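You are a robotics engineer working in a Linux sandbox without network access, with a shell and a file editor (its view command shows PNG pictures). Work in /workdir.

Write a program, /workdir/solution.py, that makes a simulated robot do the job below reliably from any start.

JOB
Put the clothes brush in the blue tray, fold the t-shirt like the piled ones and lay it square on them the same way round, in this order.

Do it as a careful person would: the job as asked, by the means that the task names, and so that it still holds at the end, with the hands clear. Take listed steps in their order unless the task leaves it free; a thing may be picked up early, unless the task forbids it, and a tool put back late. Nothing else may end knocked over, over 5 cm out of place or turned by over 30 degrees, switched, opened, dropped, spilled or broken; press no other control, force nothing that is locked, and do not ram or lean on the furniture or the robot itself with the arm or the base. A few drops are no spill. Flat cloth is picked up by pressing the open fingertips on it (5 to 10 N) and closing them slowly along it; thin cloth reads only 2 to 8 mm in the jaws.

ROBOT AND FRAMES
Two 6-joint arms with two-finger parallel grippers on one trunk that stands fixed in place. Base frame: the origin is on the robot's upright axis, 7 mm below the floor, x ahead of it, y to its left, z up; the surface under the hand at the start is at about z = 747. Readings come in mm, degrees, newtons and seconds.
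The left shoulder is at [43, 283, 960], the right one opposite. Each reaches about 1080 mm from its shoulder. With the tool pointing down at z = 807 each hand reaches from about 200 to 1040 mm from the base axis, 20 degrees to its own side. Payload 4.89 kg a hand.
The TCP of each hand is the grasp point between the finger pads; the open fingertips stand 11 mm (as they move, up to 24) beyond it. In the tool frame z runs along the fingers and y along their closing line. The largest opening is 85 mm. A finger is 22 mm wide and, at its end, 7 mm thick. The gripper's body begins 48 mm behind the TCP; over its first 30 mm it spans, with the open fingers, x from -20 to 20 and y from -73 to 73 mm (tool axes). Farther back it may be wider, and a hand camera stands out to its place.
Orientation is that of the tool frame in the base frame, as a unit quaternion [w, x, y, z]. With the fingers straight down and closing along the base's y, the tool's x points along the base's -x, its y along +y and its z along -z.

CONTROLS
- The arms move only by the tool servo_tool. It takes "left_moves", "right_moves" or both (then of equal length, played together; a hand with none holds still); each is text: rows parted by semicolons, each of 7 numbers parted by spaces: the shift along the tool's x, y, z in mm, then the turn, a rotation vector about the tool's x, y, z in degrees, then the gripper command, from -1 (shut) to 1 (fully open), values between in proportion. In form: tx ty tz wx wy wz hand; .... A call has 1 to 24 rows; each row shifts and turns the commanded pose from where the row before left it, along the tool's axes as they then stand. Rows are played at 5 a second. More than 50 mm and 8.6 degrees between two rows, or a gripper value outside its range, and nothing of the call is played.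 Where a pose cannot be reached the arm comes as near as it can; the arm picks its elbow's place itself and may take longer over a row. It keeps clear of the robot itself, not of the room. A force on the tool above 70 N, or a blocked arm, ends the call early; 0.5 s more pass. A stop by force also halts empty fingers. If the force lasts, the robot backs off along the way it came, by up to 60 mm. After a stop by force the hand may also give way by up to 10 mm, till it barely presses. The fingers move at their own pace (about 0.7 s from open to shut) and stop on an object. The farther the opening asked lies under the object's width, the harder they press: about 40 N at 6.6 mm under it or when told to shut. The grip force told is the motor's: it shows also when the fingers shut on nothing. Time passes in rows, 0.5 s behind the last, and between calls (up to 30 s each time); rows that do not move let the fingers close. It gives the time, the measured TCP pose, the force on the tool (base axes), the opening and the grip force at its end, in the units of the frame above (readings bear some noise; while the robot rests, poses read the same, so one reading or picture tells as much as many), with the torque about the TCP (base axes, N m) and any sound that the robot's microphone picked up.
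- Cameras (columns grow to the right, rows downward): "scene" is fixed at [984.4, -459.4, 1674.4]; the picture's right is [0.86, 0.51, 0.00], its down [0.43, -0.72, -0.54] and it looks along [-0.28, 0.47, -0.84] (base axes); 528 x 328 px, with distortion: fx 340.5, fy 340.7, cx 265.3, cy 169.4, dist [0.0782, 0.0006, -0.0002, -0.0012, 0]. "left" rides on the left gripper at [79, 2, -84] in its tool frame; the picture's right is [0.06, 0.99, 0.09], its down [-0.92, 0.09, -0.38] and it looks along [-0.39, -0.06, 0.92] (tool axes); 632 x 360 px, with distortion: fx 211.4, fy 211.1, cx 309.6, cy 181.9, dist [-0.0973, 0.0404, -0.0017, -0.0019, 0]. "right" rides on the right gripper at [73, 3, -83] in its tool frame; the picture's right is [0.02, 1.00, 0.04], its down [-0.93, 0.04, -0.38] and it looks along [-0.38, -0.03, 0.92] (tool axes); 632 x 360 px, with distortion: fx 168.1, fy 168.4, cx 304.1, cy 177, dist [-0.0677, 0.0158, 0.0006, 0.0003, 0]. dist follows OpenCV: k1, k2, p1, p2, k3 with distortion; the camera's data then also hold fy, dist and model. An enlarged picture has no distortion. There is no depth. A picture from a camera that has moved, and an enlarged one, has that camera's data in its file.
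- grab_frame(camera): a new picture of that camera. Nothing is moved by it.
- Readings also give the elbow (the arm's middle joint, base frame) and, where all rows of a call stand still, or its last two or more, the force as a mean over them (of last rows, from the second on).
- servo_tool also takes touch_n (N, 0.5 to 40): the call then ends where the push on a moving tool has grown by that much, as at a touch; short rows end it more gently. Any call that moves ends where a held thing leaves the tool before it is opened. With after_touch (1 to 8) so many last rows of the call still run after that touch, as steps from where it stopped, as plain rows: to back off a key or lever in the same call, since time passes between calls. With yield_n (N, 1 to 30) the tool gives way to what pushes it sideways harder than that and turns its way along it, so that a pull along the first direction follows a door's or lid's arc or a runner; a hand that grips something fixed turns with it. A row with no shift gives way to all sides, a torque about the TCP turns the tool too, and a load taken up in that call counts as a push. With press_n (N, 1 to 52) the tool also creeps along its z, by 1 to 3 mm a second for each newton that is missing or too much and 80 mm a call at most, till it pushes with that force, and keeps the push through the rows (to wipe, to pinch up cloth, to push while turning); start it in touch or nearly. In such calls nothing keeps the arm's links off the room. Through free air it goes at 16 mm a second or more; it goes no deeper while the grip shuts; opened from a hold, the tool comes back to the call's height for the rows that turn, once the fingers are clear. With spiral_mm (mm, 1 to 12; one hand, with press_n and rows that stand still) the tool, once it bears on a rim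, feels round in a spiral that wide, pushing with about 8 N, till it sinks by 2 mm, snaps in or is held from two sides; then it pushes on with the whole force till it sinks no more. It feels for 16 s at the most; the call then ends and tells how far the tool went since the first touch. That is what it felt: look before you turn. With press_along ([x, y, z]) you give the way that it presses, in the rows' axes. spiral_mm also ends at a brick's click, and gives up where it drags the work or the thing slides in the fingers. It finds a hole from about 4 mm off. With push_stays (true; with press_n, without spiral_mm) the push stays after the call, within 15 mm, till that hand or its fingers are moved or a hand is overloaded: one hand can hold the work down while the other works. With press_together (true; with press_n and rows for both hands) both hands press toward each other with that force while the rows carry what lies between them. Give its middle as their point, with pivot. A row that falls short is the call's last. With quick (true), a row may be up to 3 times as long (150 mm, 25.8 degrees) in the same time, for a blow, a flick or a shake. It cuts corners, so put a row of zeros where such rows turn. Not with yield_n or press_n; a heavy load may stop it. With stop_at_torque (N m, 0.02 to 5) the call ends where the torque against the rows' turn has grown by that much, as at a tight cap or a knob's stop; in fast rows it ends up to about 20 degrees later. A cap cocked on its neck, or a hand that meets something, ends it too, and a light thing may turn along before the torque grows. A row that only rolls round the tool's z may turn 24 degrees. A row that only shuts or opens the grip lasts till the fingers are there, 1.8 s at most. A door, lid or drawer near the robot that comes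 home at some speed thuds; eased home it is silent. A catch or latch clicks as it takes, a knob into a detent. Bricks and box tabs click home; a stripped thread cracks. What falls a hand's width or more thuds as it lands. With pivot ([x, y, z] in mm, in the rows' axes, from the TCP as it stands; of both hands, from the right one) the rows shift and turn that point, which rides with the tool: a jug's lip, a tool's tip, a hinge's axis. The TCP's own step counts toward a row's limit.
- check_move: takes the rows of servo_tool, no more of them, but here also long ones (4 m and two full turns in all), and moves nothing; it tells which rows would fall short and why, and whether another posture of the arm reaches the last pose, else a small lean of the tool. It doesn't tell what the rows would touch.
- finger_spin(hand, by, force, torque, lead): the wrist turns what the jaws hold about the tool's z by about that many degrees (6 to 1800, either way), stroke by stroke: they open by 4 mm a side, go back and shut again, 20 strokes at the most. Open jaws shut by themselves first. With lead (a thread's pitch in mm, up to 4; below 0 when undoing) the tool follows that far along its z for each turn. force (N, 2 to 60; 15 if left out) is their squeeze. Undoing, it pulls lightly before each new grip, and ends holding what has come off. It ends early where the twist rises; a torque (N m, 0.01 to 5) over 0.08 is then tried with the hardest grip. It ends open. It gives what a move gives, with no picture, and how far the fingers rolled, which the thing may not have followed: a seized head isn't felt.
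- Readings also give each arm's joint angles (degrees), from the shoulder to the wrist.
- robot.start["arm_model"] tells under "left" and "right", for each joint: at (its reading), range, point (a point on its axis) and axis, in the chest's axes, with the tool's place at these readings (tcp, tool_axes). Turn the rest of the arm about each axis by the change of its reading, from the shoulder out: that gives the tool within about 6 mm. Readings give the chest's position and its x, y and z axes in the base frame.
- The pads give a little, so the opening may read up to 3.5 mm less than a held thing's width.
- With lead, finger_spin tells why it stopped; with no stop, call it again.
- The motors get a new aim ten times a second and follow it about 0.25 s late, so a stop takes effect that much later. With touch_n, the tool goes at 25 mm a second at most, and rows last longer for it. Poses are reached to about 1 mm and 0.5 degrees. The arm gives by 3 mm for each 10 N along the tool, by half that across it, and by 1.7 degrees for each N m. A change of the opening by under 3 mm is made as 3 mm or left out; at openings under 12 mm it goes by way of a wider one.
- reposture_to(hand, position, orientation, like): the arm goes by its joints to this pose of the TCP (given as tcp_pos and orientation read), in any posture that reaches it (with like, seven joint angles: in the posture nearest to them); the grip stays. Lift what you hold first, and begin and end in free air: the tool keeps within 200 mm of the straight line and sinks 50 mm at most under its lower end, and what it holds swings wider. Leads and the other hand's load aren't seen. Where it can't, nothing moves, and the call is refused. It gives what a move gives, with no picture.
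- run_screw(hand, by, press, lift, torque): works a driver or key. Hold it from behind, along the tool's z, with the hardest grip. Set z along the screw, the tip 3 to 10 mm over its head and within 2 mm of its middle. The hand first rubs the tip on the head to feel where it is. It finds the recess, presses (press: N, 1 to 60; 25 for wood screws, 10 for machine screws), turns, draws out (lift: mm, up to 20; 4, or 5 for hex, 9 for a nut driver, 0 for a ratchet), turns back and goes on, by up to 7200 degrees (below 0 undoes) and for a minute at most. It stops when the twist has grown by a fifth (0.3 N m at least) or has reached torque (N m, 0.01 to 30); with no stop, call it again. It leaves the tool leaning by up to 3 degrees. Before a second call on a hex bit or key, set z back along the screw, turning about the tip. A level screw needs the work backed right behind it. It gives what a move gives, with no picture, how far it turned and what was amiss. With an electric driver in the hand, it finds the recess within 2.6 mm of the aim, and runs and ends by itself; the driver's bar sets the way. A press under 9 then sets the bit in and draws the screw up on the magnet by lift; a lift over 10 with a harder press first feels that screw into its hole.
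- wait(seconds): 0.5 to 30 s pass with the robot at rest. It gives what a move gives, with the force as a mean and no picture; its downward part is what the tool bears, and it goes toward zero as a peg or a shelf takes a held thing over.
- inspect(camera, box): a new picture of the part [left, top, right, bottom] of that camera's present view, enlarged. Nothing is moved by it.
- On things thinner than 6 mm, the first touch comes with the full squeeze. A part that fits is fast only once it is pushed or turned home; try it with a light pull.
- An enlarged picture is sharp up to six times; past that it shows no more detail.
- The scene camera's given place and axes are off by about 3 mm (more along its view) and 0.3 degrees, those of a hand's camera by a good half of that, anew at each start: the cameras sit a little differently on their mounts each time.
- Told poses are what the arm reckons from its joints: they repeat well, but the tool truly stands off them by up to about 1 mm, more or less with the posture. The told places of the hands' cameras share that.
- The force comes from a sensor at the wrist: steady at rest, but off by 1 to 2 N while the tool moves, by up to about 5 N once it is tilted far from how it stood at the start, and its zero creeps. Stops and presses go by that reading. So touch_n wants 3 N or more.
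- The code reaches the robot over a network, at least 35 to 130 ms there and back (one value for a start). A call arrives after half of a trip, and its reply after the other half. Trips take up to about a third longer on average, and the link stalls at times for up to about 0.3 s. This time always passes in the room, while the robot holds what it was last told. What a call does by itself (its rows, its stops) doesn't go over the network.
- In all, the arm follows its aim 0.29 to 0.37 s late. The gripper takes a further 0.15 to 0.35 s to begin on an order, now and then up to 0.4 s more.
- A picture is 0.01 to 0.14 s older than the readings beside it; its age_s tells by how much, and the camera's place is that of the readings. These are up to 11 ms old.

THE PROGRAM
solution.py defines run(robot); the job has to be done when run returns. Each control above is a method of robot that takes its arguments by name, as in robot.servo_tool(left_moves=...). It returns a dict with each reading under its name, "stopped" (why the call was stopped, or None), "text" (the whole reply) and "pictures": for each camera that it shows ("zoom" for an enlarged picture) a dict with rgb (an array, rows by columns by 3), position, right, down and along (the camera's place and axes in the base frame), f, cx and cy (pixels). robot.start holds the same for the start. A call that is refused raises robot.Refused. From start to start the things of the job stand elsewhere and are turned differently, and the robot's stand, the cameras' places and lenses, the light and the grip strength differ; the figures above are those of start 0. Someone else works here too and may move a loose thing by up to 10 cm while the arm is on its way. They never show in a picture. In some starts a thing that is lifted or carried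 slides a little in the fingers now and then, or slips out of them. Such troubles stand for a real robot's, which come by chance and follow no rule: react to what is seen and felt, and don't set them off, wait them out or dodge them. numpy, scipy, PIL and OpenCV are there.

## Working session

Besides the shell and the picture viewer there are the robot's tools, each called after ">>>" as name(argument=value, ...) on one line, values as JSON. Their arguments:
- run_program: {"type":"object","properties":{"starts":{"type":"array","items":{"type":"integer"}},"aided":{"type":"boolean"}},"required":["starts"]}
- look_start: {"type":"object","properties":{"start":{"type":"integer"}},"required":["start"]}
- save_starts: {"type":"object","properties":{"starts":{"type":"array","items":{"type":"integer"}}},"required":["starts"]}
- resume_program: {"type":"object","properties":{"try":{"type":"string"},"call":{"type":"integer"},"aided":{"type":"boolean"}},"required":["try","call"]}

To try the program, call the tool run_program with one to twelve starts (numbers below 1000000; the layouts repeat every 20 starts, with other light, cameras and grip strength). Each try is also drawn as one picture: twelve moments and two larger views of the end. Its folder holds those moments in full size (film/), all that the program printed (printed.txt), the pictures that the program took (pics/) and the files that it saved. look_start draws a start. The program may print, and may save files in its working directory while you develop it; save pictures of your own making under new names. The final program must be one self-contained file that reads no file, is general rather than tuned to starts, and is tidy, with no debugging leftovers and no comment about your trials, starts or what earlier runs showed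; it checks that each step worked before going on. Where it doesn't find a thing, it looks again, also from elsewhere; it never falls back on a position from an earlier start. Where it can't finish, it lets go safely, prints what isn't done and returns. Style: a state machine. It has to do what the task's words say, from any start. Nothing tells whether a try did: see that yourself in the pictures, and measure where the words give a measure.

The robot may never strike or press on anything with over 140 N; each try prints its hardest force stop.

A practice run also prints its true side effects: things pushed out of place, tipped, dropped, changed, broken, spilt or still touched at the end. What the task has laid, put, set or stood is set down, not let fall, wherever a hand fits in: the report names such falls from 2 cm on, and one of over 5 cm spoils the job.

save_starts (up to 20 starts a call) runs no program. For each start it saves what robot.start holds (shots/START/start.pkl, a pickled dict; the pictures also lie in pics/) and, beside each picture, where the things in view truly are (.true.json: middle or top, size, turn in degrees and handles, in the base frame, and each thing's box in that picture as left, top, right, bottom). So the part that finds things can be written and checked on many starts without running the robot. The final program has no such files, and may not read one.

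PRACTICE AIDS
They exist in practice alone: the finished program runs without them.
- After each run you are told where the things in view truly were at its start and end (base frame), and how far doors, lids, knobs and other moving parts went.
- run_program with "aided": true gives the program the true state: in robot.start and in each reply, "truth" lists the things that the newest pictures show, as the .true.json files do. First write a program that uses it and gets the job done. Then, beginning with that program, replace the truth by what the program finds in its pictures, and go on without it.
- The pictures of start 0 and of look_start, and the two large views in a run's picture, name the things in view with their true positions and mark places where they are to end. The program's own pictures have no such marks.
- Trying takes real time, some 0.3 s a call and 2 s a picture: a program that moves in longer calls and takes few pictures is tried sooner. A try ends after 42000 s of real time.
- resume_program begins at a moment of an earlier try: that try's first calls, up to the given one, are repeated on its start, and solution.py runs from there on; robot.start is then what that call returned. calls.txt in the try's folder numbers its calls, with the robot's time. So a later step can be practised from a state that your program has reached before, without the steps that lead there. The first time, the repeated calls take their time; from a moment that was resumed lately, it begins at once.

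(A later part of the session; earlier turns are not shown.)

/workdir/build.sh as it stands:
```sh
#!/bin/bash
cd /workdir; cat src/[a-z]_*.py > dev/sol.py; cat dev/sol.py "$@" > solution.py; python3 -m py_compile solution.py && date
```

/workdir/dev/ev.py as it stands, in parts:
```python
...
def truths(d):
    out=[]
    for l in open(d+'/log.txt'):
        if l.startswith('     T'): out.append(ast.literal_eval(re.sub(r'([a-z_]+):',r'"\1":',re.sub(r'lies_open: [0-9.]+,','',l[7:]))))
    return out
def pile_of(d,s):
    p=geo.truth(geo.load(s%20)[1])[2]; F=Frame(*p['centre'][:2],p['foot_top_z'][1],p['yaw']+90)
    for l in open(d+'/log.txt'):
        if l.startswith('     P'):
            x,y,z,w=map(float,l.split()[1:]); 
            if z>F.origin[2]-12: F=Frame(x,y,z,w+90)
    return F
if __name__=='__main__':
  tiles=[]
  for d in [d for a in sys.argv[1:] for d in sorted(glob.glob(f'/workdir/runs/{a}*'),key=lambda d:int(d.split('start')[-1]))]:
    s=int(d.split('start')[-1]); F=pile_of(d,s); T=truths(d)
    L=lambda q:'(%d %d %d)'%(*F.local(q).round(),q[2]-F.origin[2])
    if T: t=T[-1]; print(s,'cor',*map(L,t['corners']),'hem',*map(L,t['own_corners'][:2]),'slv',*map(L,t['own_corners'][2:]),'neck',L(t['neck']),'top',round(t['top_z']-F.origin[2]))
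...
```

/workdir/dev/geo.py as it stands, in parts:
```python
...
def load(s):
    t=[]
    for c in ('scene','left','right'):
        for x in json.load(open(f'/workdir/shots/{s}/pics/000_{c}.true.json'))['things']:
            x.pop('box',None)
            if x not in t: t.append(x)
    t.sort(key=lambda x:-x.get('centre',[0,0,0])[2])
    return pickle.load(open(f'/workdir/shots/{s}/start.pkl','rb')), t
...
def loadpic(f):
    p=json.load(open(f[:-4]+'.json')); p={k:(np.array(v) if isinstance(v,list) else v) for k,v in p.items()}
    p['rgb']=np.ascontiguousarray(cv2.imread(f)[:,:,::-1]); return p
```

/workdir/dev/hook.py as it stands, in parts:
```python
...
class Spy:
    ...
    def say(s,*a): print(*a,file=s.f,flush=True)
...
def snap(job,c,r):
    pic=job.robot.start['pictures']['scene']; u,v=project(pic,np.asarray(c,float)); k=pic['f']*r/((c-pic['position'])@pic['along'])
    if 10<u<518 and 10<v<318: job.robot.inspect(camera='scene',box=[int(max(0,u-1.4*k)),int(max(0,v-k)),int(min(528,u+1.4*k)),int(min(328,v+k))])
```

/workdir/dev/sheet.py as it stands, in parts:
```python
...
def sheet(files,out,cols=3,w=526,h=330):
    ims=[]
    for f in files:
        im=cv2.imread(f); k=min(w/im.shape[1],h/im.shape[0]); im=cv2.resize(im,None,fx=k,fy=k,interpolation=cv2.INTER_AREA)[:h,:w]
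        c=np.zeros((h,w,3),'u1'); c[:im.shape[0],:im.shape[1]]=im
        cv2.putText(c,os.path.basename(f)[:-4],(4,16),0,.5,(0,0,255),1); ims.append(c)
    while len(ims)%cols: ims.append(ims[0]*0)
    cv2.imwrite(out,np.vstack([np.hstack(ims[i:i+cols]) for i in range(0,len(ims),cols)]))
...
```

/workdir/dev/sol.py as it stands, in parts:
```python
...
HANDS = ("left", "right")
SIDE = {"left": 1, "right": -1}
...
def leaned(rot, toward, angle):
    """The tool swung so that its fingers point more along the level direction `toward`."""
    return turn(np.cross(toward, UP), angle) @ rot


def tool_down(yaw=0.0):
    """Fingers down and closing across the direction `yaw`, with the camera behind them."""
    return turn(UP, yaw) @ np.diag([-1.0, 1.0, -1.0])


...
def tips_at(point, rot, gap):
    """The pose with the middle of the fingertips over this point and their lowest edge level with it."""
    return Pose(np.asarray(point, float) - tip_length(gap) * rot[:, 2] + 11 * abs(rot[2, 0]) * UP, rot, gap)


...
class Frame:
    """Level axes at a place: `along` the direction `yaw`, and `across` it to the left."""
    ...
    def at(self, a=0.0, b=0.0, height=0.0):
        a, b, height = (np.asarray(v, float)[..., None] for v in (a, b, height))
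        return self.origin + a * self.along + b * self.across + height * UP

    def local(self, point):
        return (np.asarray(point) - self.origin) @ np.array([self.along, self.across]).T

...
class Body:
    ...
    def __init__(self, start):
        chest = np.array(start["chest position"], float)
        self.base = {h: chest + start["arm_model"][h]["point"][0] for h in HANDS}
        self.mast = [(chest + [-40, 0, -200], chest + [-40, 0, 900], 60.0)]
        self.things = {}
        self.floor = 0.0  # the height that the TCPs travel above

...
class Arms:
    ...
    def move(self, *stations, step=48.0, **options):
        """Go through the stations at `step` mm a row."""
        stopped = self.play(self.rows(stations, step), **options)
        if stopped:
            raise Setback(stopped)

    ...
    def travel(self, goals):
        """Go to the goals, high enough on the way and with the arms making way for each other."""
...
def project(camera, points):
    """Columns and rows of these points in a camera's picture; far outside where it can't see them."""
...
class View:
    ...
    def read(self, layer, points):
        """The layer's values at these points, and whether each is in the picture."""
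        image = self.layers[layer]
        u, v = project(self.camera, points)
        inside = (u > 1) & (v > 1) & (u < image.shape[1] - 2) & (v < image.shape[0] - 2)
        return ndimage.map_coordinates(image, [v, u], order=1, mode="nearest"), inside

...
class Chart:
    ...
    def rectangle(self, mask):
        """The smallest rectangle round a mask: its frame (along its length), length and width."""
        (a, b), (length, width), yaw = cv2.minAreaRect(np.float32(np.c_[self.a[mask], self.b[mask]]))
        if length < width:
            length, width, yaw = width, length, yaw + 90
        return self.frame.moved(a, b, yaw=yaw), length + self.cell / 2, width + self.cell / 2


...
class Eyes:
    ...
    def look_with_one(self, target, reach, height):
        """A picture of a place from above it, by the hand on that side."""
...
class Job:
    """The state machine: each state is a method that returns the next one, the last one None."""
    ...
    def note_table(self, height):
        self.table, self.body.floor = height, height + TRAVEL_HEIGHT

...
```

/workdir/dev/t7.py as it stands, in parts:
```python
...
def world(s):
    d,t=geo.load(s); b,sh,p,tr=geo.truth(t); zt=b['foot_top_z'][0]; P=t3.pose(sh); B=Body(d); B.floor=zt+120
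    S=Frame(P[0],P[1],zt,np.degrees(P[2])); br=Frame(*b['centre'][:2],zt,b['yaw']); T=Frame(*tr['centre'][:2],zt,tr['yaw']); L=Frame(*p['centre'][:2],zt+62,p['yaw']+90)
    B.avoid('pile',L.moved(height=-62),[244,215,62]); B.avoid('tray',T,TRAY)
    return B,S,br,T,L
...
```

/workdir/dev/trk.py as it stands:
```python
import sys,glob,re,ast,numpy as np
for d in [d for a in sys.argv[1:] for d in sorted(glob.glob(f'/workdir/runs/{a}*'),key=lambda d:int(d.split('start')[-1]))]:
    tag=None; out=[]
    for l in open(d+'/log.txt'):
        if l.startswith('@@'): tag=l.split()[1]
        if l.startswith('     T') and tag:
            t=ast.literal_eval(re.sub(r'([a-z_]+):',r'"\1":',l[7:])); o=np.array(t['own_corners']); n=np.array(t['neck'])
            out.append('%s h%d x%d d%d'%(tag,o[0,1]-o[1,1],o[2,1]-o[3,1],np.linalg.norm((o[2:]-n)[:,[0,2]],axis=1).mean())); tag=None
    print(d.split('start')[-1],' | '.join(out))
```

View /workdir/dev/sheet.png

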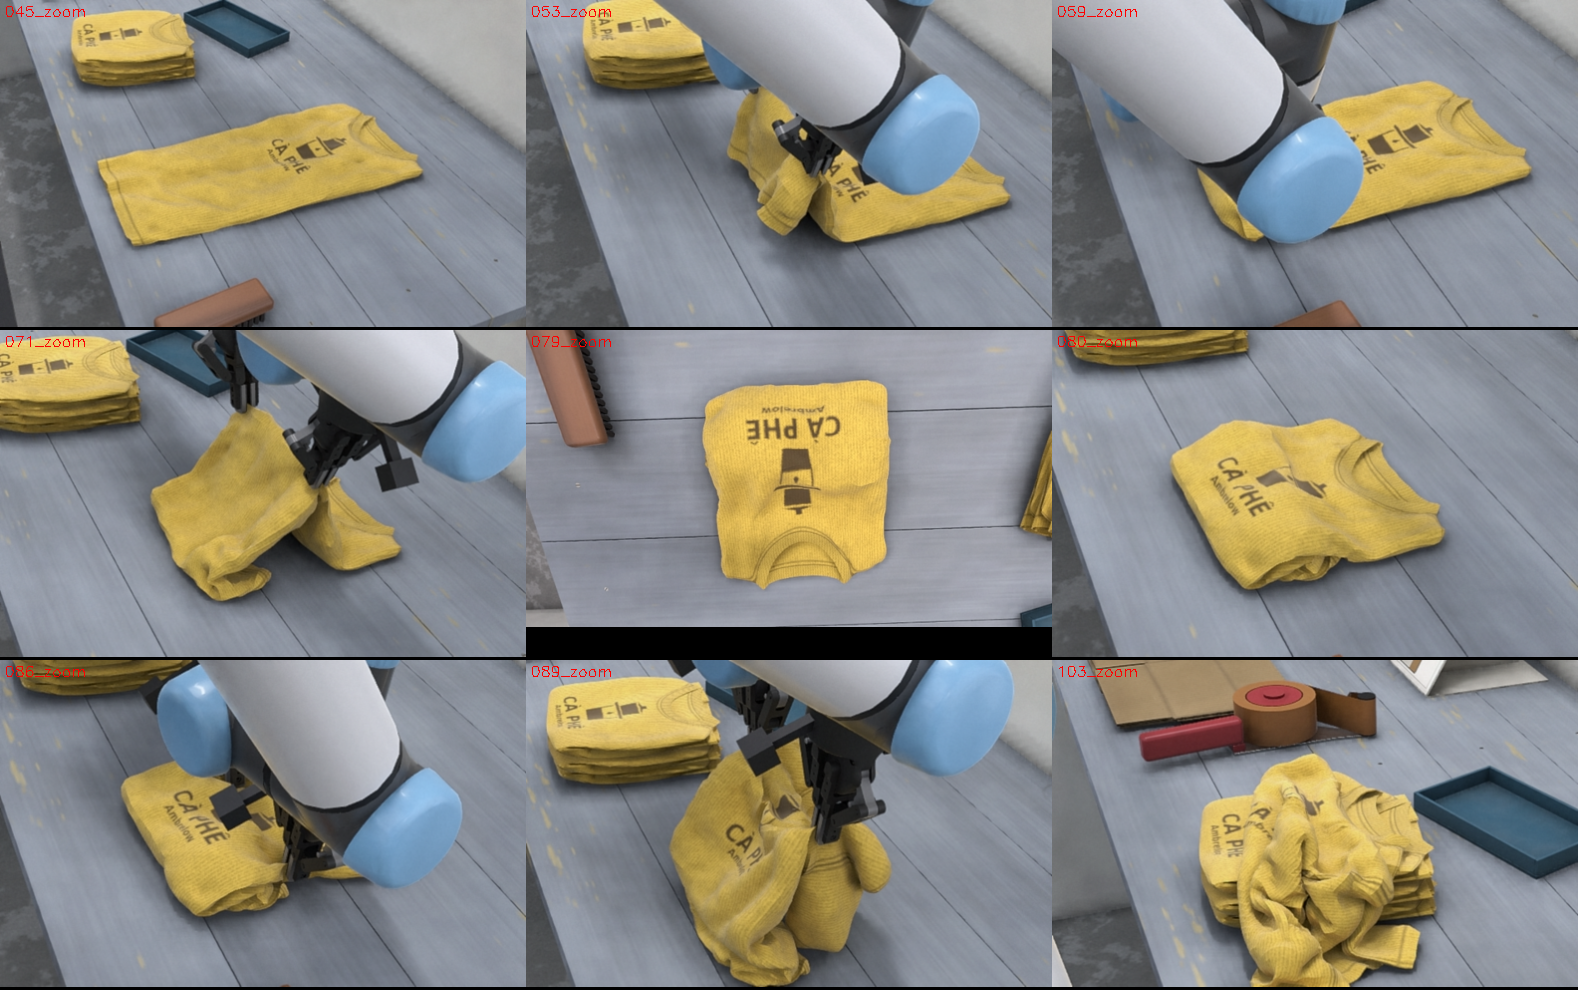

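```bash
cd /workdir && ls runs | tr '\n' ' '; echo; python3 dev/trk.py 014; cat dev/e7.py; python3 dev/ev.py 013 014
```

```text
002_start14 003_start14 005_start0 005_start2 005_start5 006_start0 006_start1 006_start10 006_start11 006_start2 006_start3 006_start4 006_start5 006_start6 006_start7 006_start8 006_start9 007_start13 007_start14 007_start15 007_start16 007_start18 007_start19 008_start14 009_start11 010_start0 011_start0 012_start43 012_start45 012_start66 012_start70 012_start87 012_start99 013_start43 014_start114 014_start134 014_start154 014_start174 014_start194 014_start254 015_start274 015_start294 015_start314 015_start334 015_start354 
114 strip h77 x113 d90 | pinched h85 x113 d89 | half h82 x110 d98 | hang h225 x-62 d46 | over h220 x-59 d43 | end h214 x-64 d49
134 strip h81 x115 d92 | pinched h90 x114 d92 | half h87 x110 d99 | hang h153 x56 d71 | over h156 x55 d70 | end h159 x48 d67
154 strip h71 x95 d94 | pinched h85 x94 d92 | half h84 x91 d99 | hang h123 x18 d70 | over h131 x18 d68 | end h135 x4 d87
174 strip h90 x101 d97 | pinched h103 x102 d94 | half h100 x100 d99 | hang h168 x46 d77 | over h167 x51 d74 | end h178 x37 d77
194 strip h72 x77 d102 | half h79 x79 d105 | roll h69 x78 d103 | rolled h71 x78 d102 | packet h68 x78 d102 | pinched h69 x78 d90 | hang h63 x-162 d111 | end h143 x-133 d103
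254 strip h80 x112 d95 | half h104 x103 d105 | roll h105 x101 d97 | rolled h100 x100 d91 | packet h100 x99 d91 | pinched h100 x100 d61 | hang h98 x-34 d107 | end h168 x-88 d118
HEM_PINCH,SHOULDER_PINCH=(25,100),(445,104)
VAR=START//20-5
def run(robot):
    robot=Spy(robot); j=Job(robot); j.survey(); j.feel_table(); A=j.arms
    j.examine_shirt(); j.fold_side(); j.examine_shirt(); j.fold_side(); j.examine_shirt(); j.locate_pile()
    S=j.shirt; P=Frame(481,343,j.table+62,-9)
    def pair(f,a,b,h,g,sw=0):
        return {hand:tips_at(f.at(a,SIDE[hand]*b,h),leaned(leaned(tool_down(f.yaw-90*SIDE[hand]),-SIDE[hand]*f.across,l),f.along,sw),g) for hand,l in zip(HANDS,(15,20))}
    def see(tag,c,r=260): robot.say('@@',tag); snap(j,c,r)
    see('strip',S.at(250))
    if VAR<4:
        b=(82,82,95,68)[VAR]
        j.pinch(pair(S,240,b,8,40),8); see('pinched',S.at(250))
        fw=0 if VAR==0 else 1
        A.move(pair(S,240+fw*90,b,130,0),step=25); see('half',S.at(300,0,60))
        A.move(pair(S,240+fw*200,b,250,0),pair(S,240+fw*200,b,335,0),step=25); see('hang',S.at(240+fw*200,0,200))
        A.move(pair(P,75,b,275,0),step=30); see('over',P.at(75,0,130),200)
        A.move(pair(P,75,b,232,0),pair(P,-114,b,30,0,10),step=20)
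        A.touch(pair(P,-114,b,5,0,10),4,4)
    else:
        b=82; h=(45,70,45,70)[VAR-4]
        j.pinch(pair(S,240,b,8,40),8)
        A.move(pair(S,330,b,120,0),step=25); see('half',S.at(300,0,60))
        A.move(pair(S,220,b,h,0),pair(S,100,b,h,0),step=25); see('roll',S.at(220,0,30),220)
        A.move(pair(S,-20,b,h,0,-8),pair(S,-70,b,22,0,-12),step=25); see('rolled',S.at(60,0,30),200)
        j.release(HANDS)
        V=j.eyes.look_with_one(S.at(50),170,380); K=find_print(V,j.table+20,S.at(50)); K=Frame(*K.origin[:2],j.table,K.yaw); see('packet',K.origin,170)
        a,g=((65,40),(65,40),(80,60),(80,60))[VAR-4]
        j.pinch(pair(K,a,80,14,g),10); see('pinched',K.origin,170)
        A.move(pair(K,a,80,300,0),step=30); see('hang',K.at(a,0,180),200)
        A.move(pair(P,-110,80,240,0),step=30)
        A.move(pair(P,-110,80,195,0),pair(P,a-12,80,35,0),step=20)
        A.touch(pair(P,a-12,80,5,0),4,4)
    j.release(HANDS); j.body.floor+=50; j.check_pile(); j.finish(); see('end',P.origin,170)Traceback (most recent call last):
  File "/workdir/dev/ev.py", line 20, in <module>
    s=int(d.split('start')[-1]); F=pile_of(d,s); T=truths(d)
                                   ~~~~~~~^^^^^
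  File "/workdir/dev/ev.py", line 12, in pile_of
    for l in open(d+'/log.txt'):
             ~~~~^^^^^^^^^^^^^^
FileNotFoundError: [Errno 2] No such file or directory: '/workdir/runs/013_start43/log.txt'
```

View /workdir/dev/sheet.png

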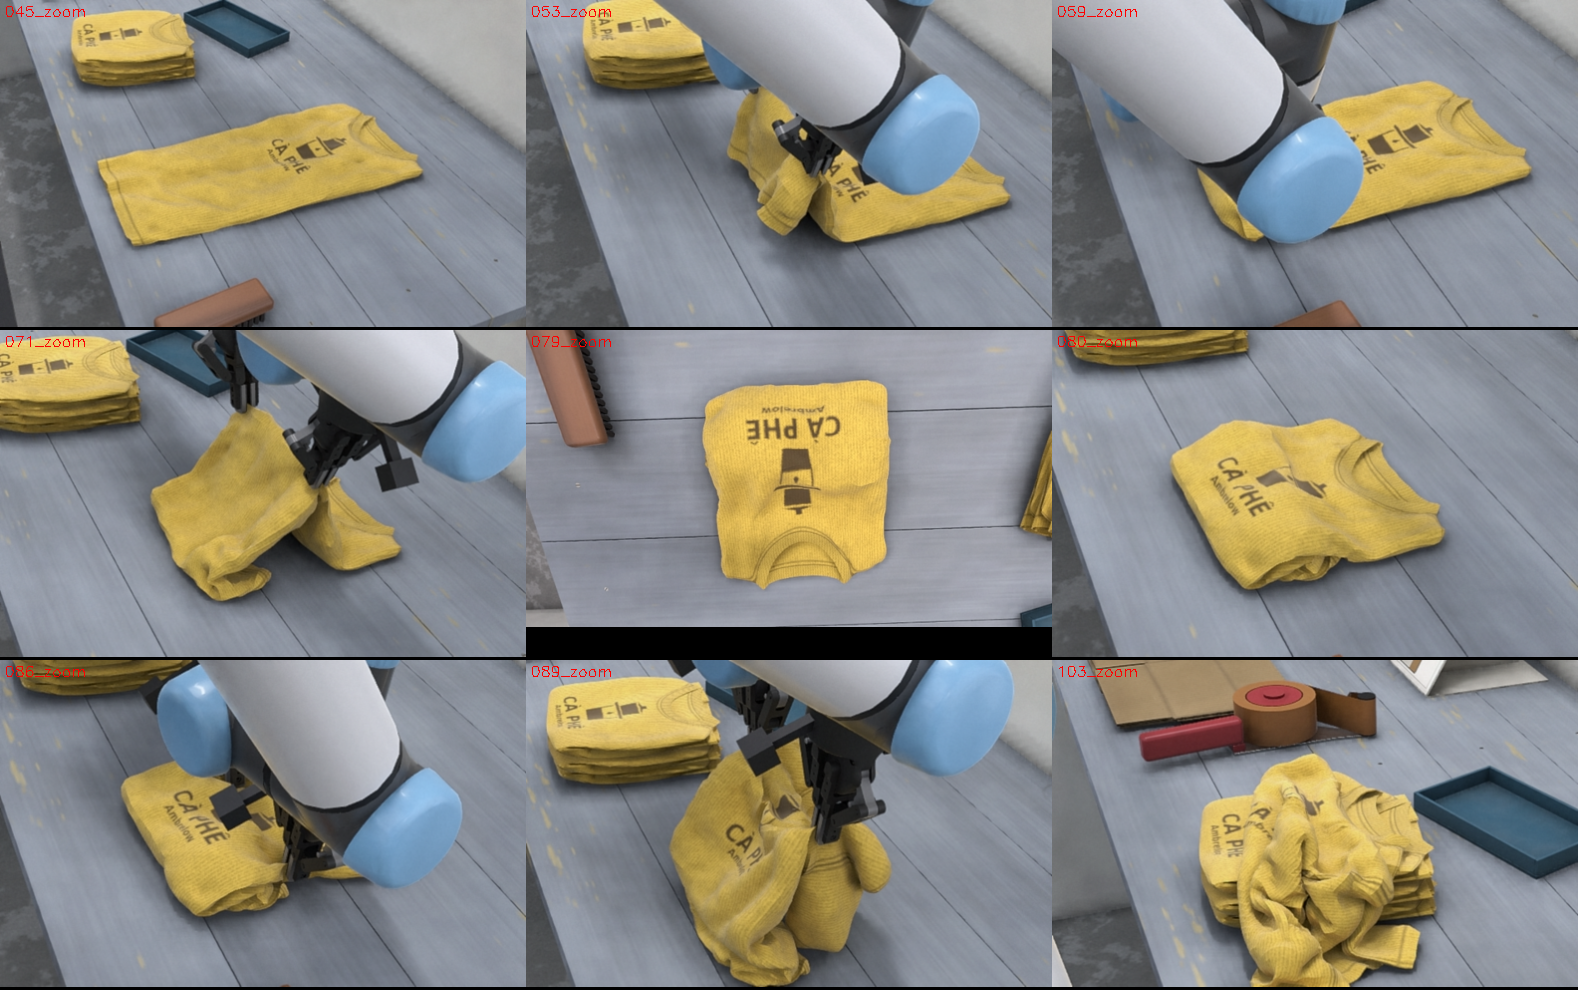

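```bash
cd /workdir && python3 dev/ev.py 014_start134 014_start154 014_start174 012_start70 012_start87 011; cp dev/sheet.png dev/sheet2.png; ls runs/014_start134/pics/*.png | sed 's/.*\///' | tr '\n' ' '; tail -32 runs/014_start134/calls.txt | cut -c1-110
```

```text
134 cor (-133 -97 12) (91 -114 6) (78 116 9) (-131 92 9) hem (70 92 3) (62 -70 4) slv (34 22 8) (36 -27 25) neck (101 -3 2) top 39
154 cor (-140 -95 7) (79 -117 -2) (103 100 2) (-128 107 2) hem (60 64 7) (56 -73 9) slv (11 2 5) (23 0 6) neck (106 -5 2) top 36
174 cor (-130 -100 5) (91 -108 4) (78 126 7) (-135 96 7) hem (74 111 6) (64 -71 5) slv (22 20 6) (25 -17 11) neck (101 6 2) top 35
70 cor (-118 -93 15) (103 -101 20) (105 103 35) (-120 94 19) hem (83 83 12) (85 -77 11) slv (45 -35 30) (35 -14 5) neck (113 7 2) top 42
87 cor (-119 89 8) (-118 -88 13) (104 -108 12) (90 108 0) hem (68 25 1) (70 -41 2) slv (51 45 16) (43 -21 38) neck (122 -1 2) top 50
0 cor (-125 111 13) (-122 -108 15) (91 -112 38) (84 135 10) hem (93 89 8) (85 -98 3) slv (27 5 9) (42 -2 13) neck (111 9 2) top 39
000_left.png 000_right.png 000_scene.png 003_zoom.png 004_zoom.png 013_zoom.png 014_zoom.png 028_zoom.png 029_zoom.png 044_zoom.png 045_zoom.png 049_zoom.png 050_zoom.png 057_zoom.png 059_zoom.png 062_zoom.png 064_zoom.png 073_zoom.png 076_zoom.png 30 57.3 s servo_tool
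31 58.6 s servo_tool
32 59.9 s servo_tool
33 59.9 s check_move
34 63.4 s servo_tool
35 63.5 s inspect
36 63.6 s inspect
37 63.7 s check_move
38 66.8 s servo_tool
39 66.9 s inspect
40 67.0 s inspect
41 67.1 s check_move
42 71.2 s servo_tool
43 72.5 s servo_tool
44 76.6 s servo_tool
45 76.6 s inspect
46 78.7 s servo_tool
47 78.8 s inspect
48 81.7 s servo_tool
49 81.8 s inspect
50 85.5 s servo_tool
51 85.5 s inspect
52 89.6 s servo_tool
53 91.9 s servo_tool
54 93.2 s servo_tool
55 94.5 s servo_tool
56 94.5 s check_move
57 99.8 s servo_tool
58 99.9 s inspect
59 100.0 s check_move
60 102.8 s servo_tool
61 102.8 s inspect
```

View /workdir/dev/sheet2.png

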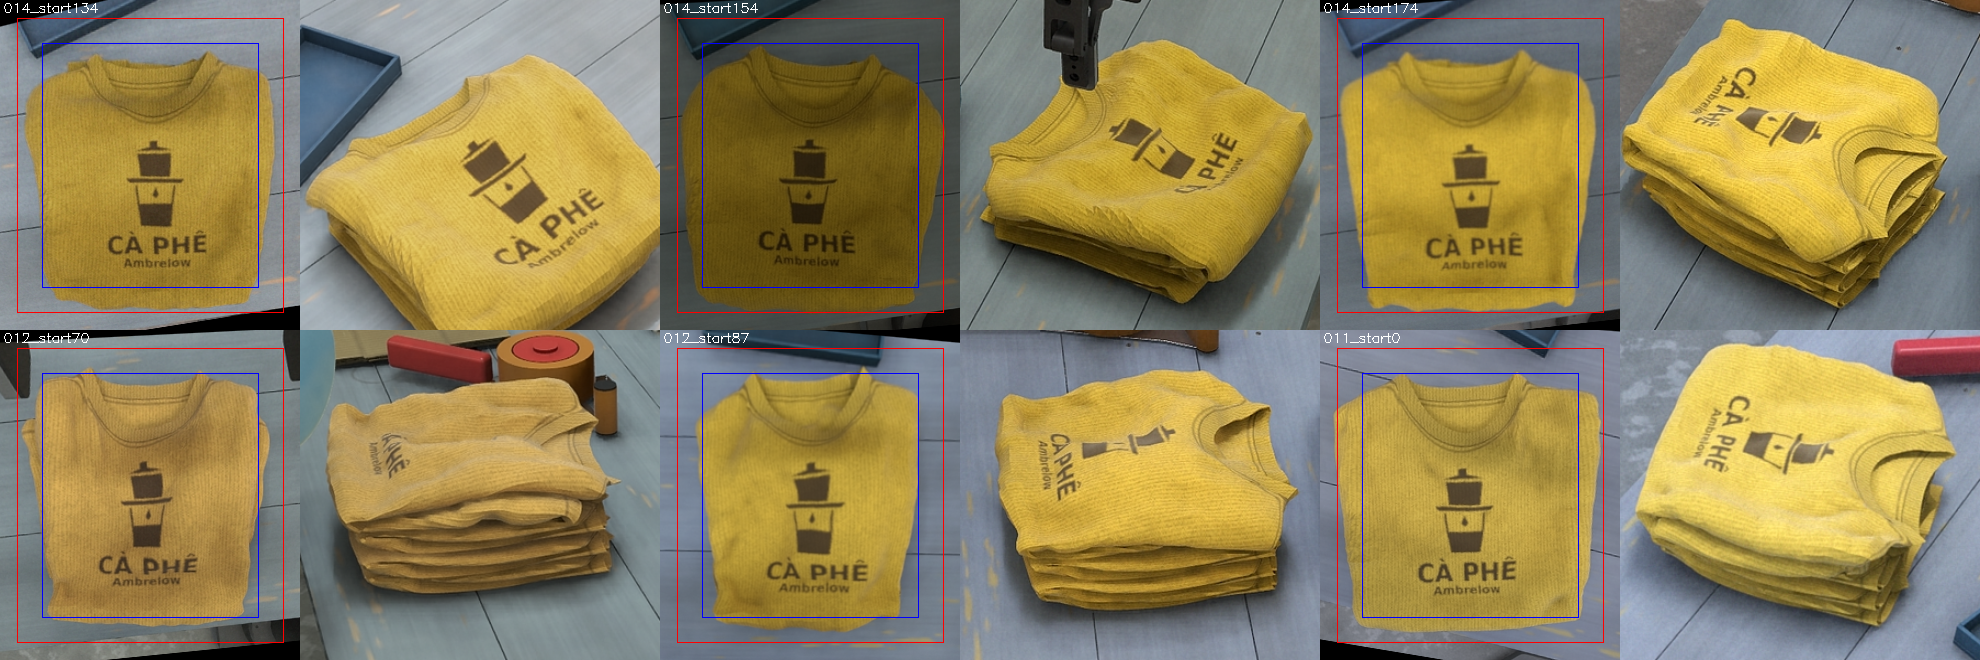

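```bash
cd /workdir && grep '     P' runs/014_start134/log.txt | tail -2; tail -12 runs/014_start134/log.txt | cut -c1-260
cat > dev/e9.py <<'EOF'
def run(robot):
    raw=robot
    pics={}
    for c in ('left','right','scene'):
        rep=raw.grab_frame(camera=c); pics[c]=rep['pictures'][c]
    Ps=[t for t in rep['truth'] if t['name']=='folded yellow t-shirt' and 'centre' in t]
    print([(t['centre'],t['foot_top_z']) for t in Ps])
    robot=Spy(robot); robot.start={**START_EXTRA,**raw.start,'pictures':pics}
    j=Job(robot); A=j.arms; top=PILE_TOP
    j.note_table(top-62); j.body.floor+=50; P=j.pile=Frame(481,343,top,-9)
    def pair(f,a,b,h,g,sw=0):
        return {hand:tips_at(f.at(a,SIDE[hand]*b,h),leaned(leaned(tool_down(f.yaw-90*SIDE[hand]),-SIDE[hand]*f.across,l),f.along,sw),g) for hand,l in zip(HANDS,(10,15))}
    def see(tag,c,r=260): robot.say('@@',tag); snap(j,c,r)
    for b in (100,88,76):
        A.travel(pair(P,50,160,60,50)); A.move(pair(P,50,160,3,50),step=20); A.move(pair(P,50,b+11,3,50),step=8); see('push',P.origin,170)
        A.move(pair(P,50,150,5,50),step=12); A.move(pair(P,50,150,70,50),step=30)
        robot.say('@@ top'); j.eyes.look_with_one(P.origin,170,380); see('after',P.origin,170)
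EOF
python3 - <<'EOF'
import pickle
s=pickle.load(open('/workdir/shots/14/start.pkl','rb'))
print(s.keys())
open('/workdir/dev/extra.py','w').write('START_EXTRA='+repr({'arm_model':{h:{'point':[list(map(float,s['arm_model'][h]['point'][0]))]} for h in('left','right')},'chest position':list(map(float,s['chest position']))})+'\n')
EOF
cat dev/extra.py
```

```text
     P 481.0 343.0 792.0 -99.0
     P 481.0 343.0 792.0 -99.0
#52 servo  real=835 t=89.6 | l [377.0,448.9,846.5] F[0.0,-1.0,-0.6] g3.9/44.3 | r [348.2,271.3,846.8] F[0.8,1.2,-2.1] g4.4/43.8 
#53 servo {'touch_n': 4} real=884 t=91.9 | l [377.0,448.8,824.9] F[-0.7,-1.8,2.8] g3.9/43.8 | r [347.7,271.0,826.2] F[0.1,1.3,0.0] g4.4/43.5 stopped in row 7 (left hand): the force on the tool changed by as much as was asked; the c
#54 servo  real=908 t=93.2 | l [376.8,449.0,824.5] F[-0.3,-1.0,0.2] g28.1/0.0 | r [348.0,271.1,825.2] F[0.2,0.5,-2.2] g28.3/0.1 
#55 servo  real=925 t=94.5 | l [376.4,449.0,894.0] F[-0.2,-0.9,-0.9] g28.1/0.0 | r [348.0,271.1,896.3] F[0.4,0.7,-2.4] g28.3/0.1 
#57 servo  real=929 t=99.8 | l [524.7,347.1,1066.6] F[-0.1,0.1,0.4] g85.1/0.0 | r [398.8,-639.8,1200.5] F[-0.1,-0.1,-0.3] g84.9/0.1 
#58 inspe {'camera': 'left', 'box': [250, 23, 437, 197]} real=930 
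     T {corners: [[334,268,804],[553,216,798],[576,445,801],[366,454,801]],top_z: 831,own_corners: [[565,423,795],[531,264,796],[518,359,800],[512,311,817]],lies_open: 0.3,neck: [580,324,794]}
     P 481.0 343.0 792.0 -99.0
#60 servo  real=931 t=102.8 | l [399.5,642.5,1198.6] F[0.2,-0.2,0.5] g85.1/0.0 | r [399.3,-639.3,1200.5] F[0.0,0.0,-0.8] g84.9/0.1 
@@ end
#61 inspe {'camera': 'scene', 'box': [91, 181, 336, 328]} real=932 
     T {corners: [[334,268,804],[553,216,798],[576,445,801],[366,454,801]],top_z: 831,own_corners: [[565,423,795],[531,264,796],[518,359,800],[512,311,817]],lies_open: 0.3,neck: [580,324,794]}
dict_keys(['stopped', 'text', 'time', 'left_tcp_pos', 'left_orientation', 'left_contact_force', 'left_moment', 'left_finger_gap', 'left_gripper_force', 'left_joint angles', 'left_elbow', 'right_tcp_pos', 'right_orientation', 'right_contact_force', 'right_moment', 'right_finger_gap', 'right_gripper_force', 'right_joint angles', 'right_elbow', 'chest position', 'chest axes', 'pictures', 'arm_model'])
START_EXTRA={'arm_model': {'left': {'point': [[60.0, 420.0, 0.0]]}, 'right': {'point': [[60.0, -420.0, 0.0]]}}, 'chest position': [-0.0, 0.0, 959.9]}
```

```bash
cd /workdir && echo "PILE_TOP=792" >> dev/extra.py && ./build.sh dev/hook.py dev/extra.py dev/e9.py
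```

```text
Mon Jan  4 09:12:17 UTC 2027
```

>>> resume_program(try="014_start134", call=55, aided=true)

```text
start 134: the program ran to its end; ended at 143 s after 36 calls; force stops 0; side effects: none; picture: runs/016_start134/film.png
truly, at the start (base frame, mm): clothes brush middle [380.0, -300.0, 748.0], turned 4.0 degrees; blue tray top [725.0, 375.0, 735.0], turned -73.0 degrees; yellow t-shirt middle [579.0, -59.0, 732.0], its own corners (two of the hem, then the upper outer ends) [[322.0, 127.0, 732.0], [316.0, -237.0, 733.0], [701.0, -336.0, 733.0], [711.0, 213.0, 733.0]], the middle of its top edge [803.0, -63.0, 732.0], 100% lying open; folded yellow t-shirt middle [481.0, 343.0, 782.0], turned -99.0 degrees; folded yellow t-shirt middle [482.0, 330.0, 761.0], turned -98.0 degrees; folded yellow t-shirt middle [488.0, 333.0, 740.0], turned -101.0 degrees; blue tray middle [725.0, 375.0, 742.0], turned -73.0 degrees
truly, at the end (base frame, mm): clothes brush middle [380.0, -300.0, 748.0], turned 4.0 degrees; blue tray top [725.0, 375.0, 735.0], turned -73.0 degrees; yellow t-shirt middle [457.0, 344.0, 807.0], its own corners (two of the hem, then the upper outer ends) [[565.0, 413.0, 795.0], [539.0, 272.0, 807.0], [518.0, 358.0, 800.0], [511.0, 310.0, 818.0]], the middle of its top edge [580.0, 319.0, 794.0], 28% lying open; folded yellow t-shirt middle [481.0, 343.0, 782.0], turned -99.0 degrees; folded yellow t-shirt middle [482.0, 330.0, 761.0], turned -98.0 degrees; folded yellow t-shirt middle [488.0, 333.0, 740.0], turned -101.0 degrees; blue tray middle [725.0, 375.0, 742.0], turned -73.0 degrees
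truly, parts that move: brown carton right bottom flap turns from 90 (shut) to 0 (open) degrees: -0 at the start, -0 to -0 on the way, -0 at the end; brown carton back top flap turns from 90 (shut) to 0 (open) degrees: 0 at the start, 0 to 0 on the way, 0 at the end; brown carton back wall turns from 90 (shut) to 0 (open) degrees: 178 at the start, 178 to 178 on the way, 178 at the end
[([481.0, 343.0, 782.0], [772.0, 792.0]), ([482.0, 330.0, 761.0], [749.0, 773.0]), ([488.0, 333.0, 740.0], [729.0, 752.0])]
```

```bash
cd /workdir; cat > dev/seq.py <<'EOF'
# usage: seq.py RUNPREFIX... : every top view (hand camera above the pile) rectified + following scene zoom
import sys,glob,os,cv2,numpy as np
sys.path.insert(0,'/workdir/dev')
from ev import *
def rect(top,F,label):
    A,B=np.meshgrid(np.arange(160,-160,-1.),np.arange(150,-150,-1.),indexing='ij')
    u,v=geo.project(top,F.at(A,B,14)); im=cv2.remap(top['rgb'],u.astype('f4'),v.astype('f4'),1)
    lg=np.log(cv2.GaussianBlur(im.astype('f4'),(0,0),1)+6); g=lg[...,1]-lg[...,2]
    m=g>(np.median(g[100:220,60:240])+np.median(g[:,:6]))/2
    from scipy import ndimage
    m=ndimage.binary_fill_holes(m); lab,n=ndimage.label(m); m=lab==lab[160,150]
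    prof=' '.join('%d:%d..%d'%(a,B[160-a][m[160-a]].min(),B[160-a][m[160-a]].max()) for a in(-100,-50,0,40,75) if m[160-a].any())
    print('  ',label,'a %d..%d b %d..%d |'%(A[m].min(),A[m].max(),B[m].min(),B[m].max()),prof)
    im=np.clip(im*(215/np.percentile(im[m][:,0],80)),0,255).astype('u1')
    for k,c in ((0,(0,0,255)),(25,(255,0,0))): cv2.rectangle(im,(150-108-k,160-122-k),(150+108+k,160+122+k),c,1)
    cv2.putText(im,label,(3,12),0,.45,(255,255,255),1); return im
if __name__=='__main__':
  tiles=[]
  for d in [d for a in sys.argv[2:] for d in sorted(glob.glob(f'/workdir/runs/{a}*'),key=lambda d:int(d.split('start')[-1]))]:
    s=int(d.split('start')[-1]); F=pile_of(d,s); tag=None
    L=lambda q:'(%d %d %d)'%(*F.local(q).round(),q[2]-F.origin[2])
    files=sorted(f for f in glob.glob(d+'/pics/*.png') if not os.path.basename(f).startswith('000')); i=-1
    lines=open(d+'/log.txt').read().splitlines()
    n=sum(1 for l in lines if re.match(r'#\d+ (inspe|grab_)',l)); files=files[len(files)-n:]
    for k,l in enumerate(lines):
        if l.startswith('@@'): tag=l.split()[1]
        if re.match(r'#\d+ (inspe|grab_)',l):
            i+=1
            if tag and tag in sys.argv[1].split(','):
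                p=geo.loadpic(files[i])
                if tag=='top':
                    tiles.append(rect(p,F,f'{s} {i}'))
                    if k+1<len(lines) and lines[k+1].startswith('     T'):
                        t=ast.literal_eval(re.sub(r'([a-z_]+):',r'"\1":',lines[k+1][7:])); print('      cor',*map(L,t['corners']),'neck',L(t['neck']),'top',round(t['top_z']-F.origin[2]))
                else:
                    z=p['rgb']; h,w=z.shape[:2]; c=min(h,w); z=cv2.resize(z[h//2-c//2:h//2+c//2,w//2-int(c*.47):w//2+int(c*.47)],(300,320),interpolation=cv2.INTER_AREA).copy()
                    cv2.putText(z,f'{s} {tag}',(3,12),0,.45,(255,0,0),1); tiles.append(z)
            tag=None
  n=min(6,len(tiles))
  while len(tiles)%n: tiles.append(tiles[0]*0)
  cv2.imwrite('/workdir/dev/sheet.png',np.vstack([np.hstack(tiles[i:i+n]) for i in range(0,len(tiles),n)])[:,:,::-1])
EOF
python3 dev/seq.py top,push,after 016
```

```text
   134 1 a -143..112 b -121..120 | -100:-108..107 -50:-113..108 0:-119..113 40:-120..119 75:-113..111
      cor (-133 -97 12) (97 -107 14) (92 98 15) (-132 91 9) neck (101 -5 2) top 41
   134 4 a -143..113 b -116..117 | -100:-108..107 -50:-113..108 0:-115..111 40:-113..115 75:-107..110
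      cor (-133 -98 12) (94 -105 15) (92 97 17) (-131 92 9) neck (102 -5 2) top 43
   134 7 a -143..117 b -113..114 | -100:-108..107 -50:-112..106 0:-113..108 40:-103..111 75:-104..107
      cor (-132 -98 12) (97 -99 18) (93 93 18) (-130 92 10) neck (102 -8 2) top 46
```

View /workdir/dev/sheet.png

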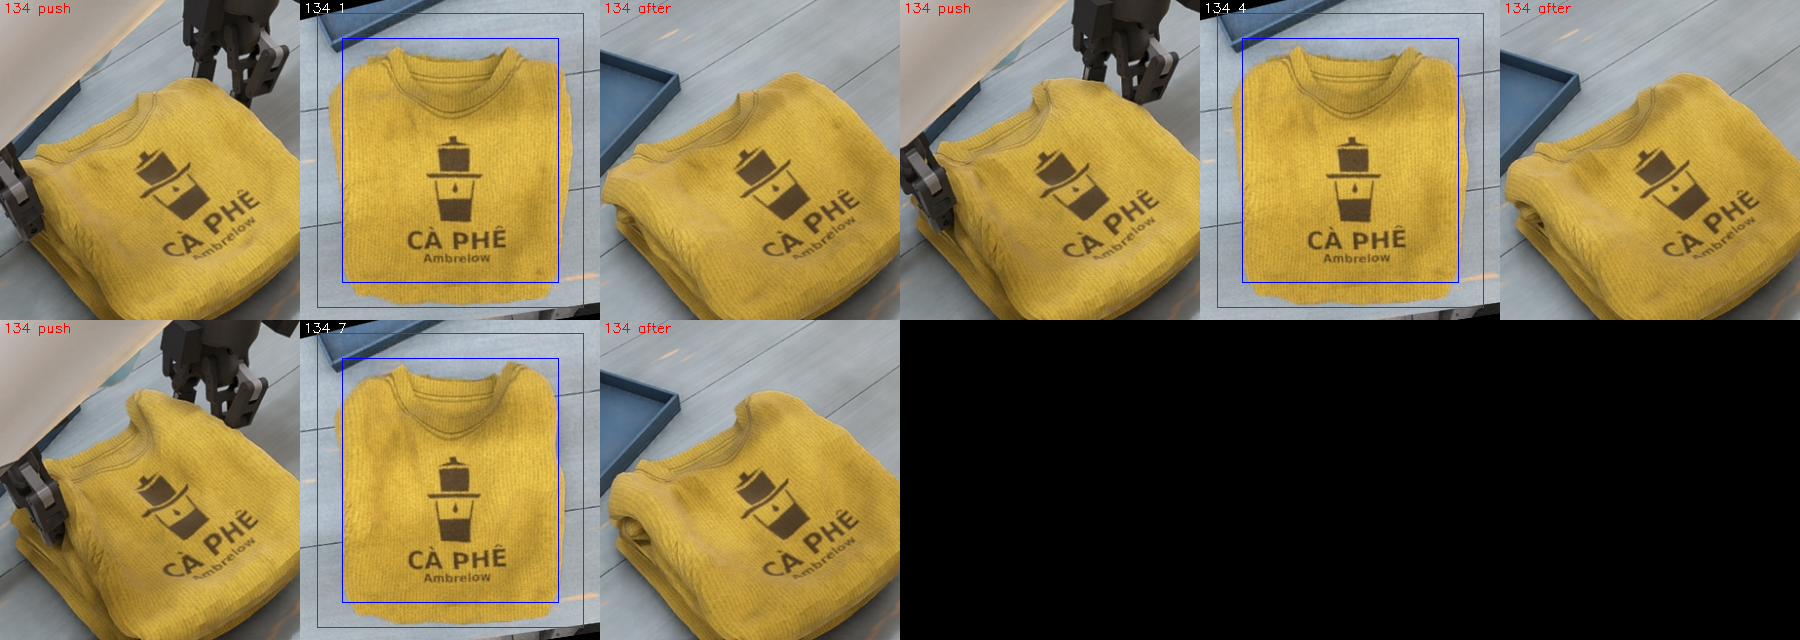

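```bash
cd /workdir && cat dev/t7.py dev/t8.py; sed -n 1,60p dev/geo.py; python3 - <<'EOF'
import json,glob
print(glob.glob('/workdir/shots/14/*')+glob.glob('/workdir/shots/14/pics/*'))
for t in json.load(open(glob.glob('/workdir/shots/14/pics/*scene*.true.json')[0])): print(t)
EOF
```

```text
from sol import *
import geo,t3,time
def world(s):
    d,t=geo.load(s); b,sh,p,tr=geo.truth(t); zt=b['foot_top_z'][0]; P=t3.pose(sh); B=Body(d); B.floor=zt+120
    S=Frame(P[0],P[1],zt,np.degrees(P[2])); br=Frame(*b['centre'][:2],zt,b['yaw']); T=Frame(*tr['centre'][:2],zt,tr['yaw']); L=Frame(*p['centre'][:2],zt+62,p['yaw']+90)
    B.avoid('pile',L.moved(height=-62),[244,215,62]); B.avoid('tray',T,TRAY)
    return B,S,br,T,L
def ln(pose,f): z=pose.rot[:,2]; return '%d/%d'%(round(np.degrees(np.arctan2(z@f.along,-z[2]))),round(np.degrees(np.arcsin(z@f.across))))
if __name__=='__main__':
  for s in range(20):
    B,S,br,T,L=world(s); t=time.time()
    pl=plan_brush(B,br,T); r=B.room_for(pl); h=list(pl[0])[0]; out=f'{s:2d} brush {h[0]} {ln(pl[0][h],br)} r{r:.0f}'
    for side in (1,-1):
        pl=plan_side_fold(B,S,side); r=B.room_for(pl); out+=f' | s{side} '+' '.join(ln(pl[0][h],S) for h in HANDS)+f' far={list(pl[0])[0][0]} r{r:.0f}'
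    pl=plan_cross_fold(B,S,L); r=B.room_for(pl); out+=' | x '+', '.join(' '.join(ln(st[h],f) for h in HANDS) for st,f in zip(pl,(S,S,L,L)))+f' r{r:.0f} {B.room_along(pl):.0f}'
    print(out,'%.1fs'%(time.time()-t))
from t7 import *
def why(B,p):
    a=[B.arm(h,p[h]) for h in HANDS]; D=segment_distances(a[0][0],a[1][0])
    return 'x %.0f %s own %.0f %.0f'%(D.min(),tuple(map(int,np.unravel_index(D.argmin(),D.shape))),a[0][1],a[1][1])
if __name__=='__main__':
    B,S,br,T,L=world(3)
    for zl,zr in ((878,903),(878,878),(810,810),(770,770)):
        print(why(B,{'left':Pose(np.array([415,-237.,zl]),tool_down(7),30),'right':Pose(np.array([813+(zr<900)*18,-194.+(zr<900)*8,zr]),tool_down(7),30)}))
    B,S,br,T,L=world(6)
    for y in (-40,140):
      print(why(B,{'left':Pose(np.array([266,-314.,807]),tool_down(y),0),'right':parked('right')}))
    B,S,br,T,L=world(5)
    pl,r=plan_cross_fold(B,S,L); print([why(B,p) for p in pl],[ln(pl[3][h],L) for h in HANDS])
    import pickle
    out=pickle.load(open('../runs/008_start14/checks.pkl','rb')); print(len(out)); print([t for *_,t in out if 'fall' in t][:3])
import numpy as np, cv2, pickle, json
def project(pic, P):
    P=np.asarray(P,float); d=P-np.asarray(pic['position'])
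    z=d@np.asarray(pic['along']); zz=np.maximum(z,1e-3)
    x=d@np.asarray(pic['right'])/zz; y=d@np.asarray(pic['down'])/zz
    ok=z>1
    if pic.get('dist') is not None:
        k1,k2,p1,p2,k3=pic['dist']; r=x*x+y*y
        ok&=(1+3*k1*r+5*k2*r*r+7*k3*r**3>0.05)&(r<9)
        g=1+k1*r+k2*r*r+k3*r**3
        x,y=x*g+2*p1*x*y+p2*(r+2*x*x), y*g+p1*(r+2*y*y)+2*p2*x*y
    u=pic['f']*x+pic['cx']; v=pic.get('fy',pic['f'])*y+pic['cy']
    return np.where(ok,u,-1e3),np.where(ok,v,-1e3)
def ortho(pic,z,x0=150,x1=1100,y0=-600,y1=650,res=2):
    xs=np.arange(x1,x0,-res); ys=np.arange(y1,y0,-res)
    X,Y=np.meshgrid(xs,ys,indexing='ij')
    u,v=project(pic,np.stack([X,Y,np.full(X.shape,z)],-1))
    return cv2.remap(np.ascontiguousarray(pic['rgb']),u.astype('f4'),v.astype('f4'),cv2.INTER_LINEAR)
def load(s):
    t=[]
    for c in ('scene','left','right'):
        for x in json.load(open(f'/workdir/shots/{s}/pics/000_{c}.true.json'))['things']:
            x.pop('box',None)
            if x not in t: t.append(x)
    t.sort(key=lambda x:-x.get('centre',[0,0,0])[2])
    return pickle.load(open(f'/workdir/shots/{s}/start.pkl','rb')), t
def truth(t):
    g=lambda n:([x for x in t if x['name']==n and 'centre' in x]+[None])[0]
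    return g('clothes brush'),g('yellow t-shirt'),g('folded yellow t-shirt'),g('blue tray')
import glob,os
def loadpic(f):
    p=json.load(open(f[:-4]+'.json')); p={k:(np.array(v) if isinstance(v,list) else v) for k,v in p.items()}
    p['rgb']=np.ascontiguousarray(cv2.imread(f)[:,:,::-1]); return p
['/workdir/shots/14/start.pkl', '/workdir/shots/14/pics', '/workdir/shots/14/pics/000_scene.png', '/workdir/shots/14/pics/000_left.json', '/workdir/shots/14/pics/000_left.png', '/workdir/shots/14/pics/000_scene.json', '/workdir/shots/14/pics/000_scene.true.json', '/workdir/shots/14/pics/000_right.true.json', '/workdir/shots/14/pics/000_right.png', '/workdir/shots/14/pics/000_left.true.json', '/workdir/shots/14/pics/000_right.json']
time_s
things
```

```bash
cd /workdir/dev && python3 - <<'EOF'
from t7 import *
import cv2
tiles=[]
for s in range(20):
    B,S,br,T,L=world(s); d,t=geo.load(s); d2,_=geo.load(s+20)
    print(s,'base',B.base['left'].round()[:2],np.round(d2['arm_model']['left']['point'][0])[:2],'S',S.origin[:2].round(),round(S.yaw),'pile',L.origin[:2],round(L.yaw),'tray rel',L.local(T.origin).round(),sorted({x['name'] for x in t}-{'clothes brush','yellow t-shirt','folded yellow t-shirt','blue tray'}))
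    A,Bb=np.meshgrid(np.arange(400,-260,-2.5),np.arange(480,-240,-2.5),indexing='ij'); p=d['pictures']['scene']
    u,v=geo.project(p,L.at(A,Bb,-40)); im=cv2.remap(np.ascontiguousarray(p['rgb']),u.astype('f4'),v.astype('f4'),1); cv2.putText(im,str(s),(3,14),0,.5,(255,0,0),1); tiles.append(im)
cv2.imwrite('sheet.png',np.vstack([np.hstack(tiles[i:i+5]) for i in range(0,20,5)])[:,:,::-1])
EOF
```

```text
0 base [ 60. 420.] [ 60. 420.] S [472. -41.] -4 pile [624. 350.] 11 tray rel [276. -30.] []
1 base [ 60. 420.] [ 60. 420.] S [228. -81.] -1 pile [395. 313.] -24 tray rel [211. 130.] []
2 base [ 60. 420.] [ 60. 420.] S [320. -91.] -1 pile [473. 331.] 10 tray rel [269. -29.] []
3 base [ 60. 420.] [ 60. 420.] S [ 379. -143.] 7 pile [501. 292.] 19 tray rel [251. -22.] []
4 base [ 60. 420.] [ 60. 420.] S [289. -39.] -1 pile [426. 337.] 3 tray rel [276.  43.] []
5 base [ 60. 420.] [ 60. 420.] S [265.  19.] 5 pile [345. 429.] 1 tray rel [288.  67.] []
6 base [ 60. 420.] [ 60. 420.] S [292. -81.] 7 pile [430. 349.] -1 tray rel [241.  72.] []
7 base [ 60. 420.] [ 60. 420.] S [240. -40.] 0 pile [409. 359.] 0 tray rel [241.  13.] []
8 base [ 60. 420.] [ 60. 420.] S [313. -79.] 2 pile [488. 343.] 14 tray rel [240. -19.] []
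9 base [ 60. 420.] [ 60. 420.] S [237.  -9.] 0 pile [410. 437.] 21 tray rel [ 251. -119.] []
10 base [ 60. 420.] [ 60. 420.] S [248. -28.] 2 pile [360. 420.] -4 tray rel [309.   1.] []
11 base [ 60. 420.] [ 60. 420.] S [267.  21.] -1 pile [421. 418.] -25 tray rel [241. 124.] []
12 base [ 60. 420.] [ 60. 420.] S [380. -97.] 5 pile [486. 350.] 36 tray rel [ 221. -160.] ['red tape gun']
13 base [ 60. 420.] [ 60. 420.] S [248.  -1.] -5 pile [449. 433.] -22 tray rel [245.  79.] []
14 base [ 60. 420.] [ 60. 420.] S [319. -55.] -1 pile [481. 343.] -9 tray rel [236.  70.] []
15 base [ 60. 420.] [ 60. 420.] S [371. -39.] -7 pile [566. 385.] -5 tray rel [279. -33.] ['red tape gun']
16 base [ 60. 420.] [ 60. 420.] S [296. -24.] -2 pile [492. 413.] 4 tray rel [252. -64.] []
17 base [ 60. 420.] [ 60. 420.] S [ 321. -143.] -3 pile [473. 259.] 6 tray rel [289. -48.] []
18 base [ 60. 420.] [ 60. 420.] S [ 301. -188.] -7 pile [543. 246.] 3 tray rel [226. -81.] []
19 base [ 60. 420.] [ 60. 420.] S [ 459. -114.] 4 pile [573. 327.] 27 tray rel [260. -85.] ['red tape gun']
```

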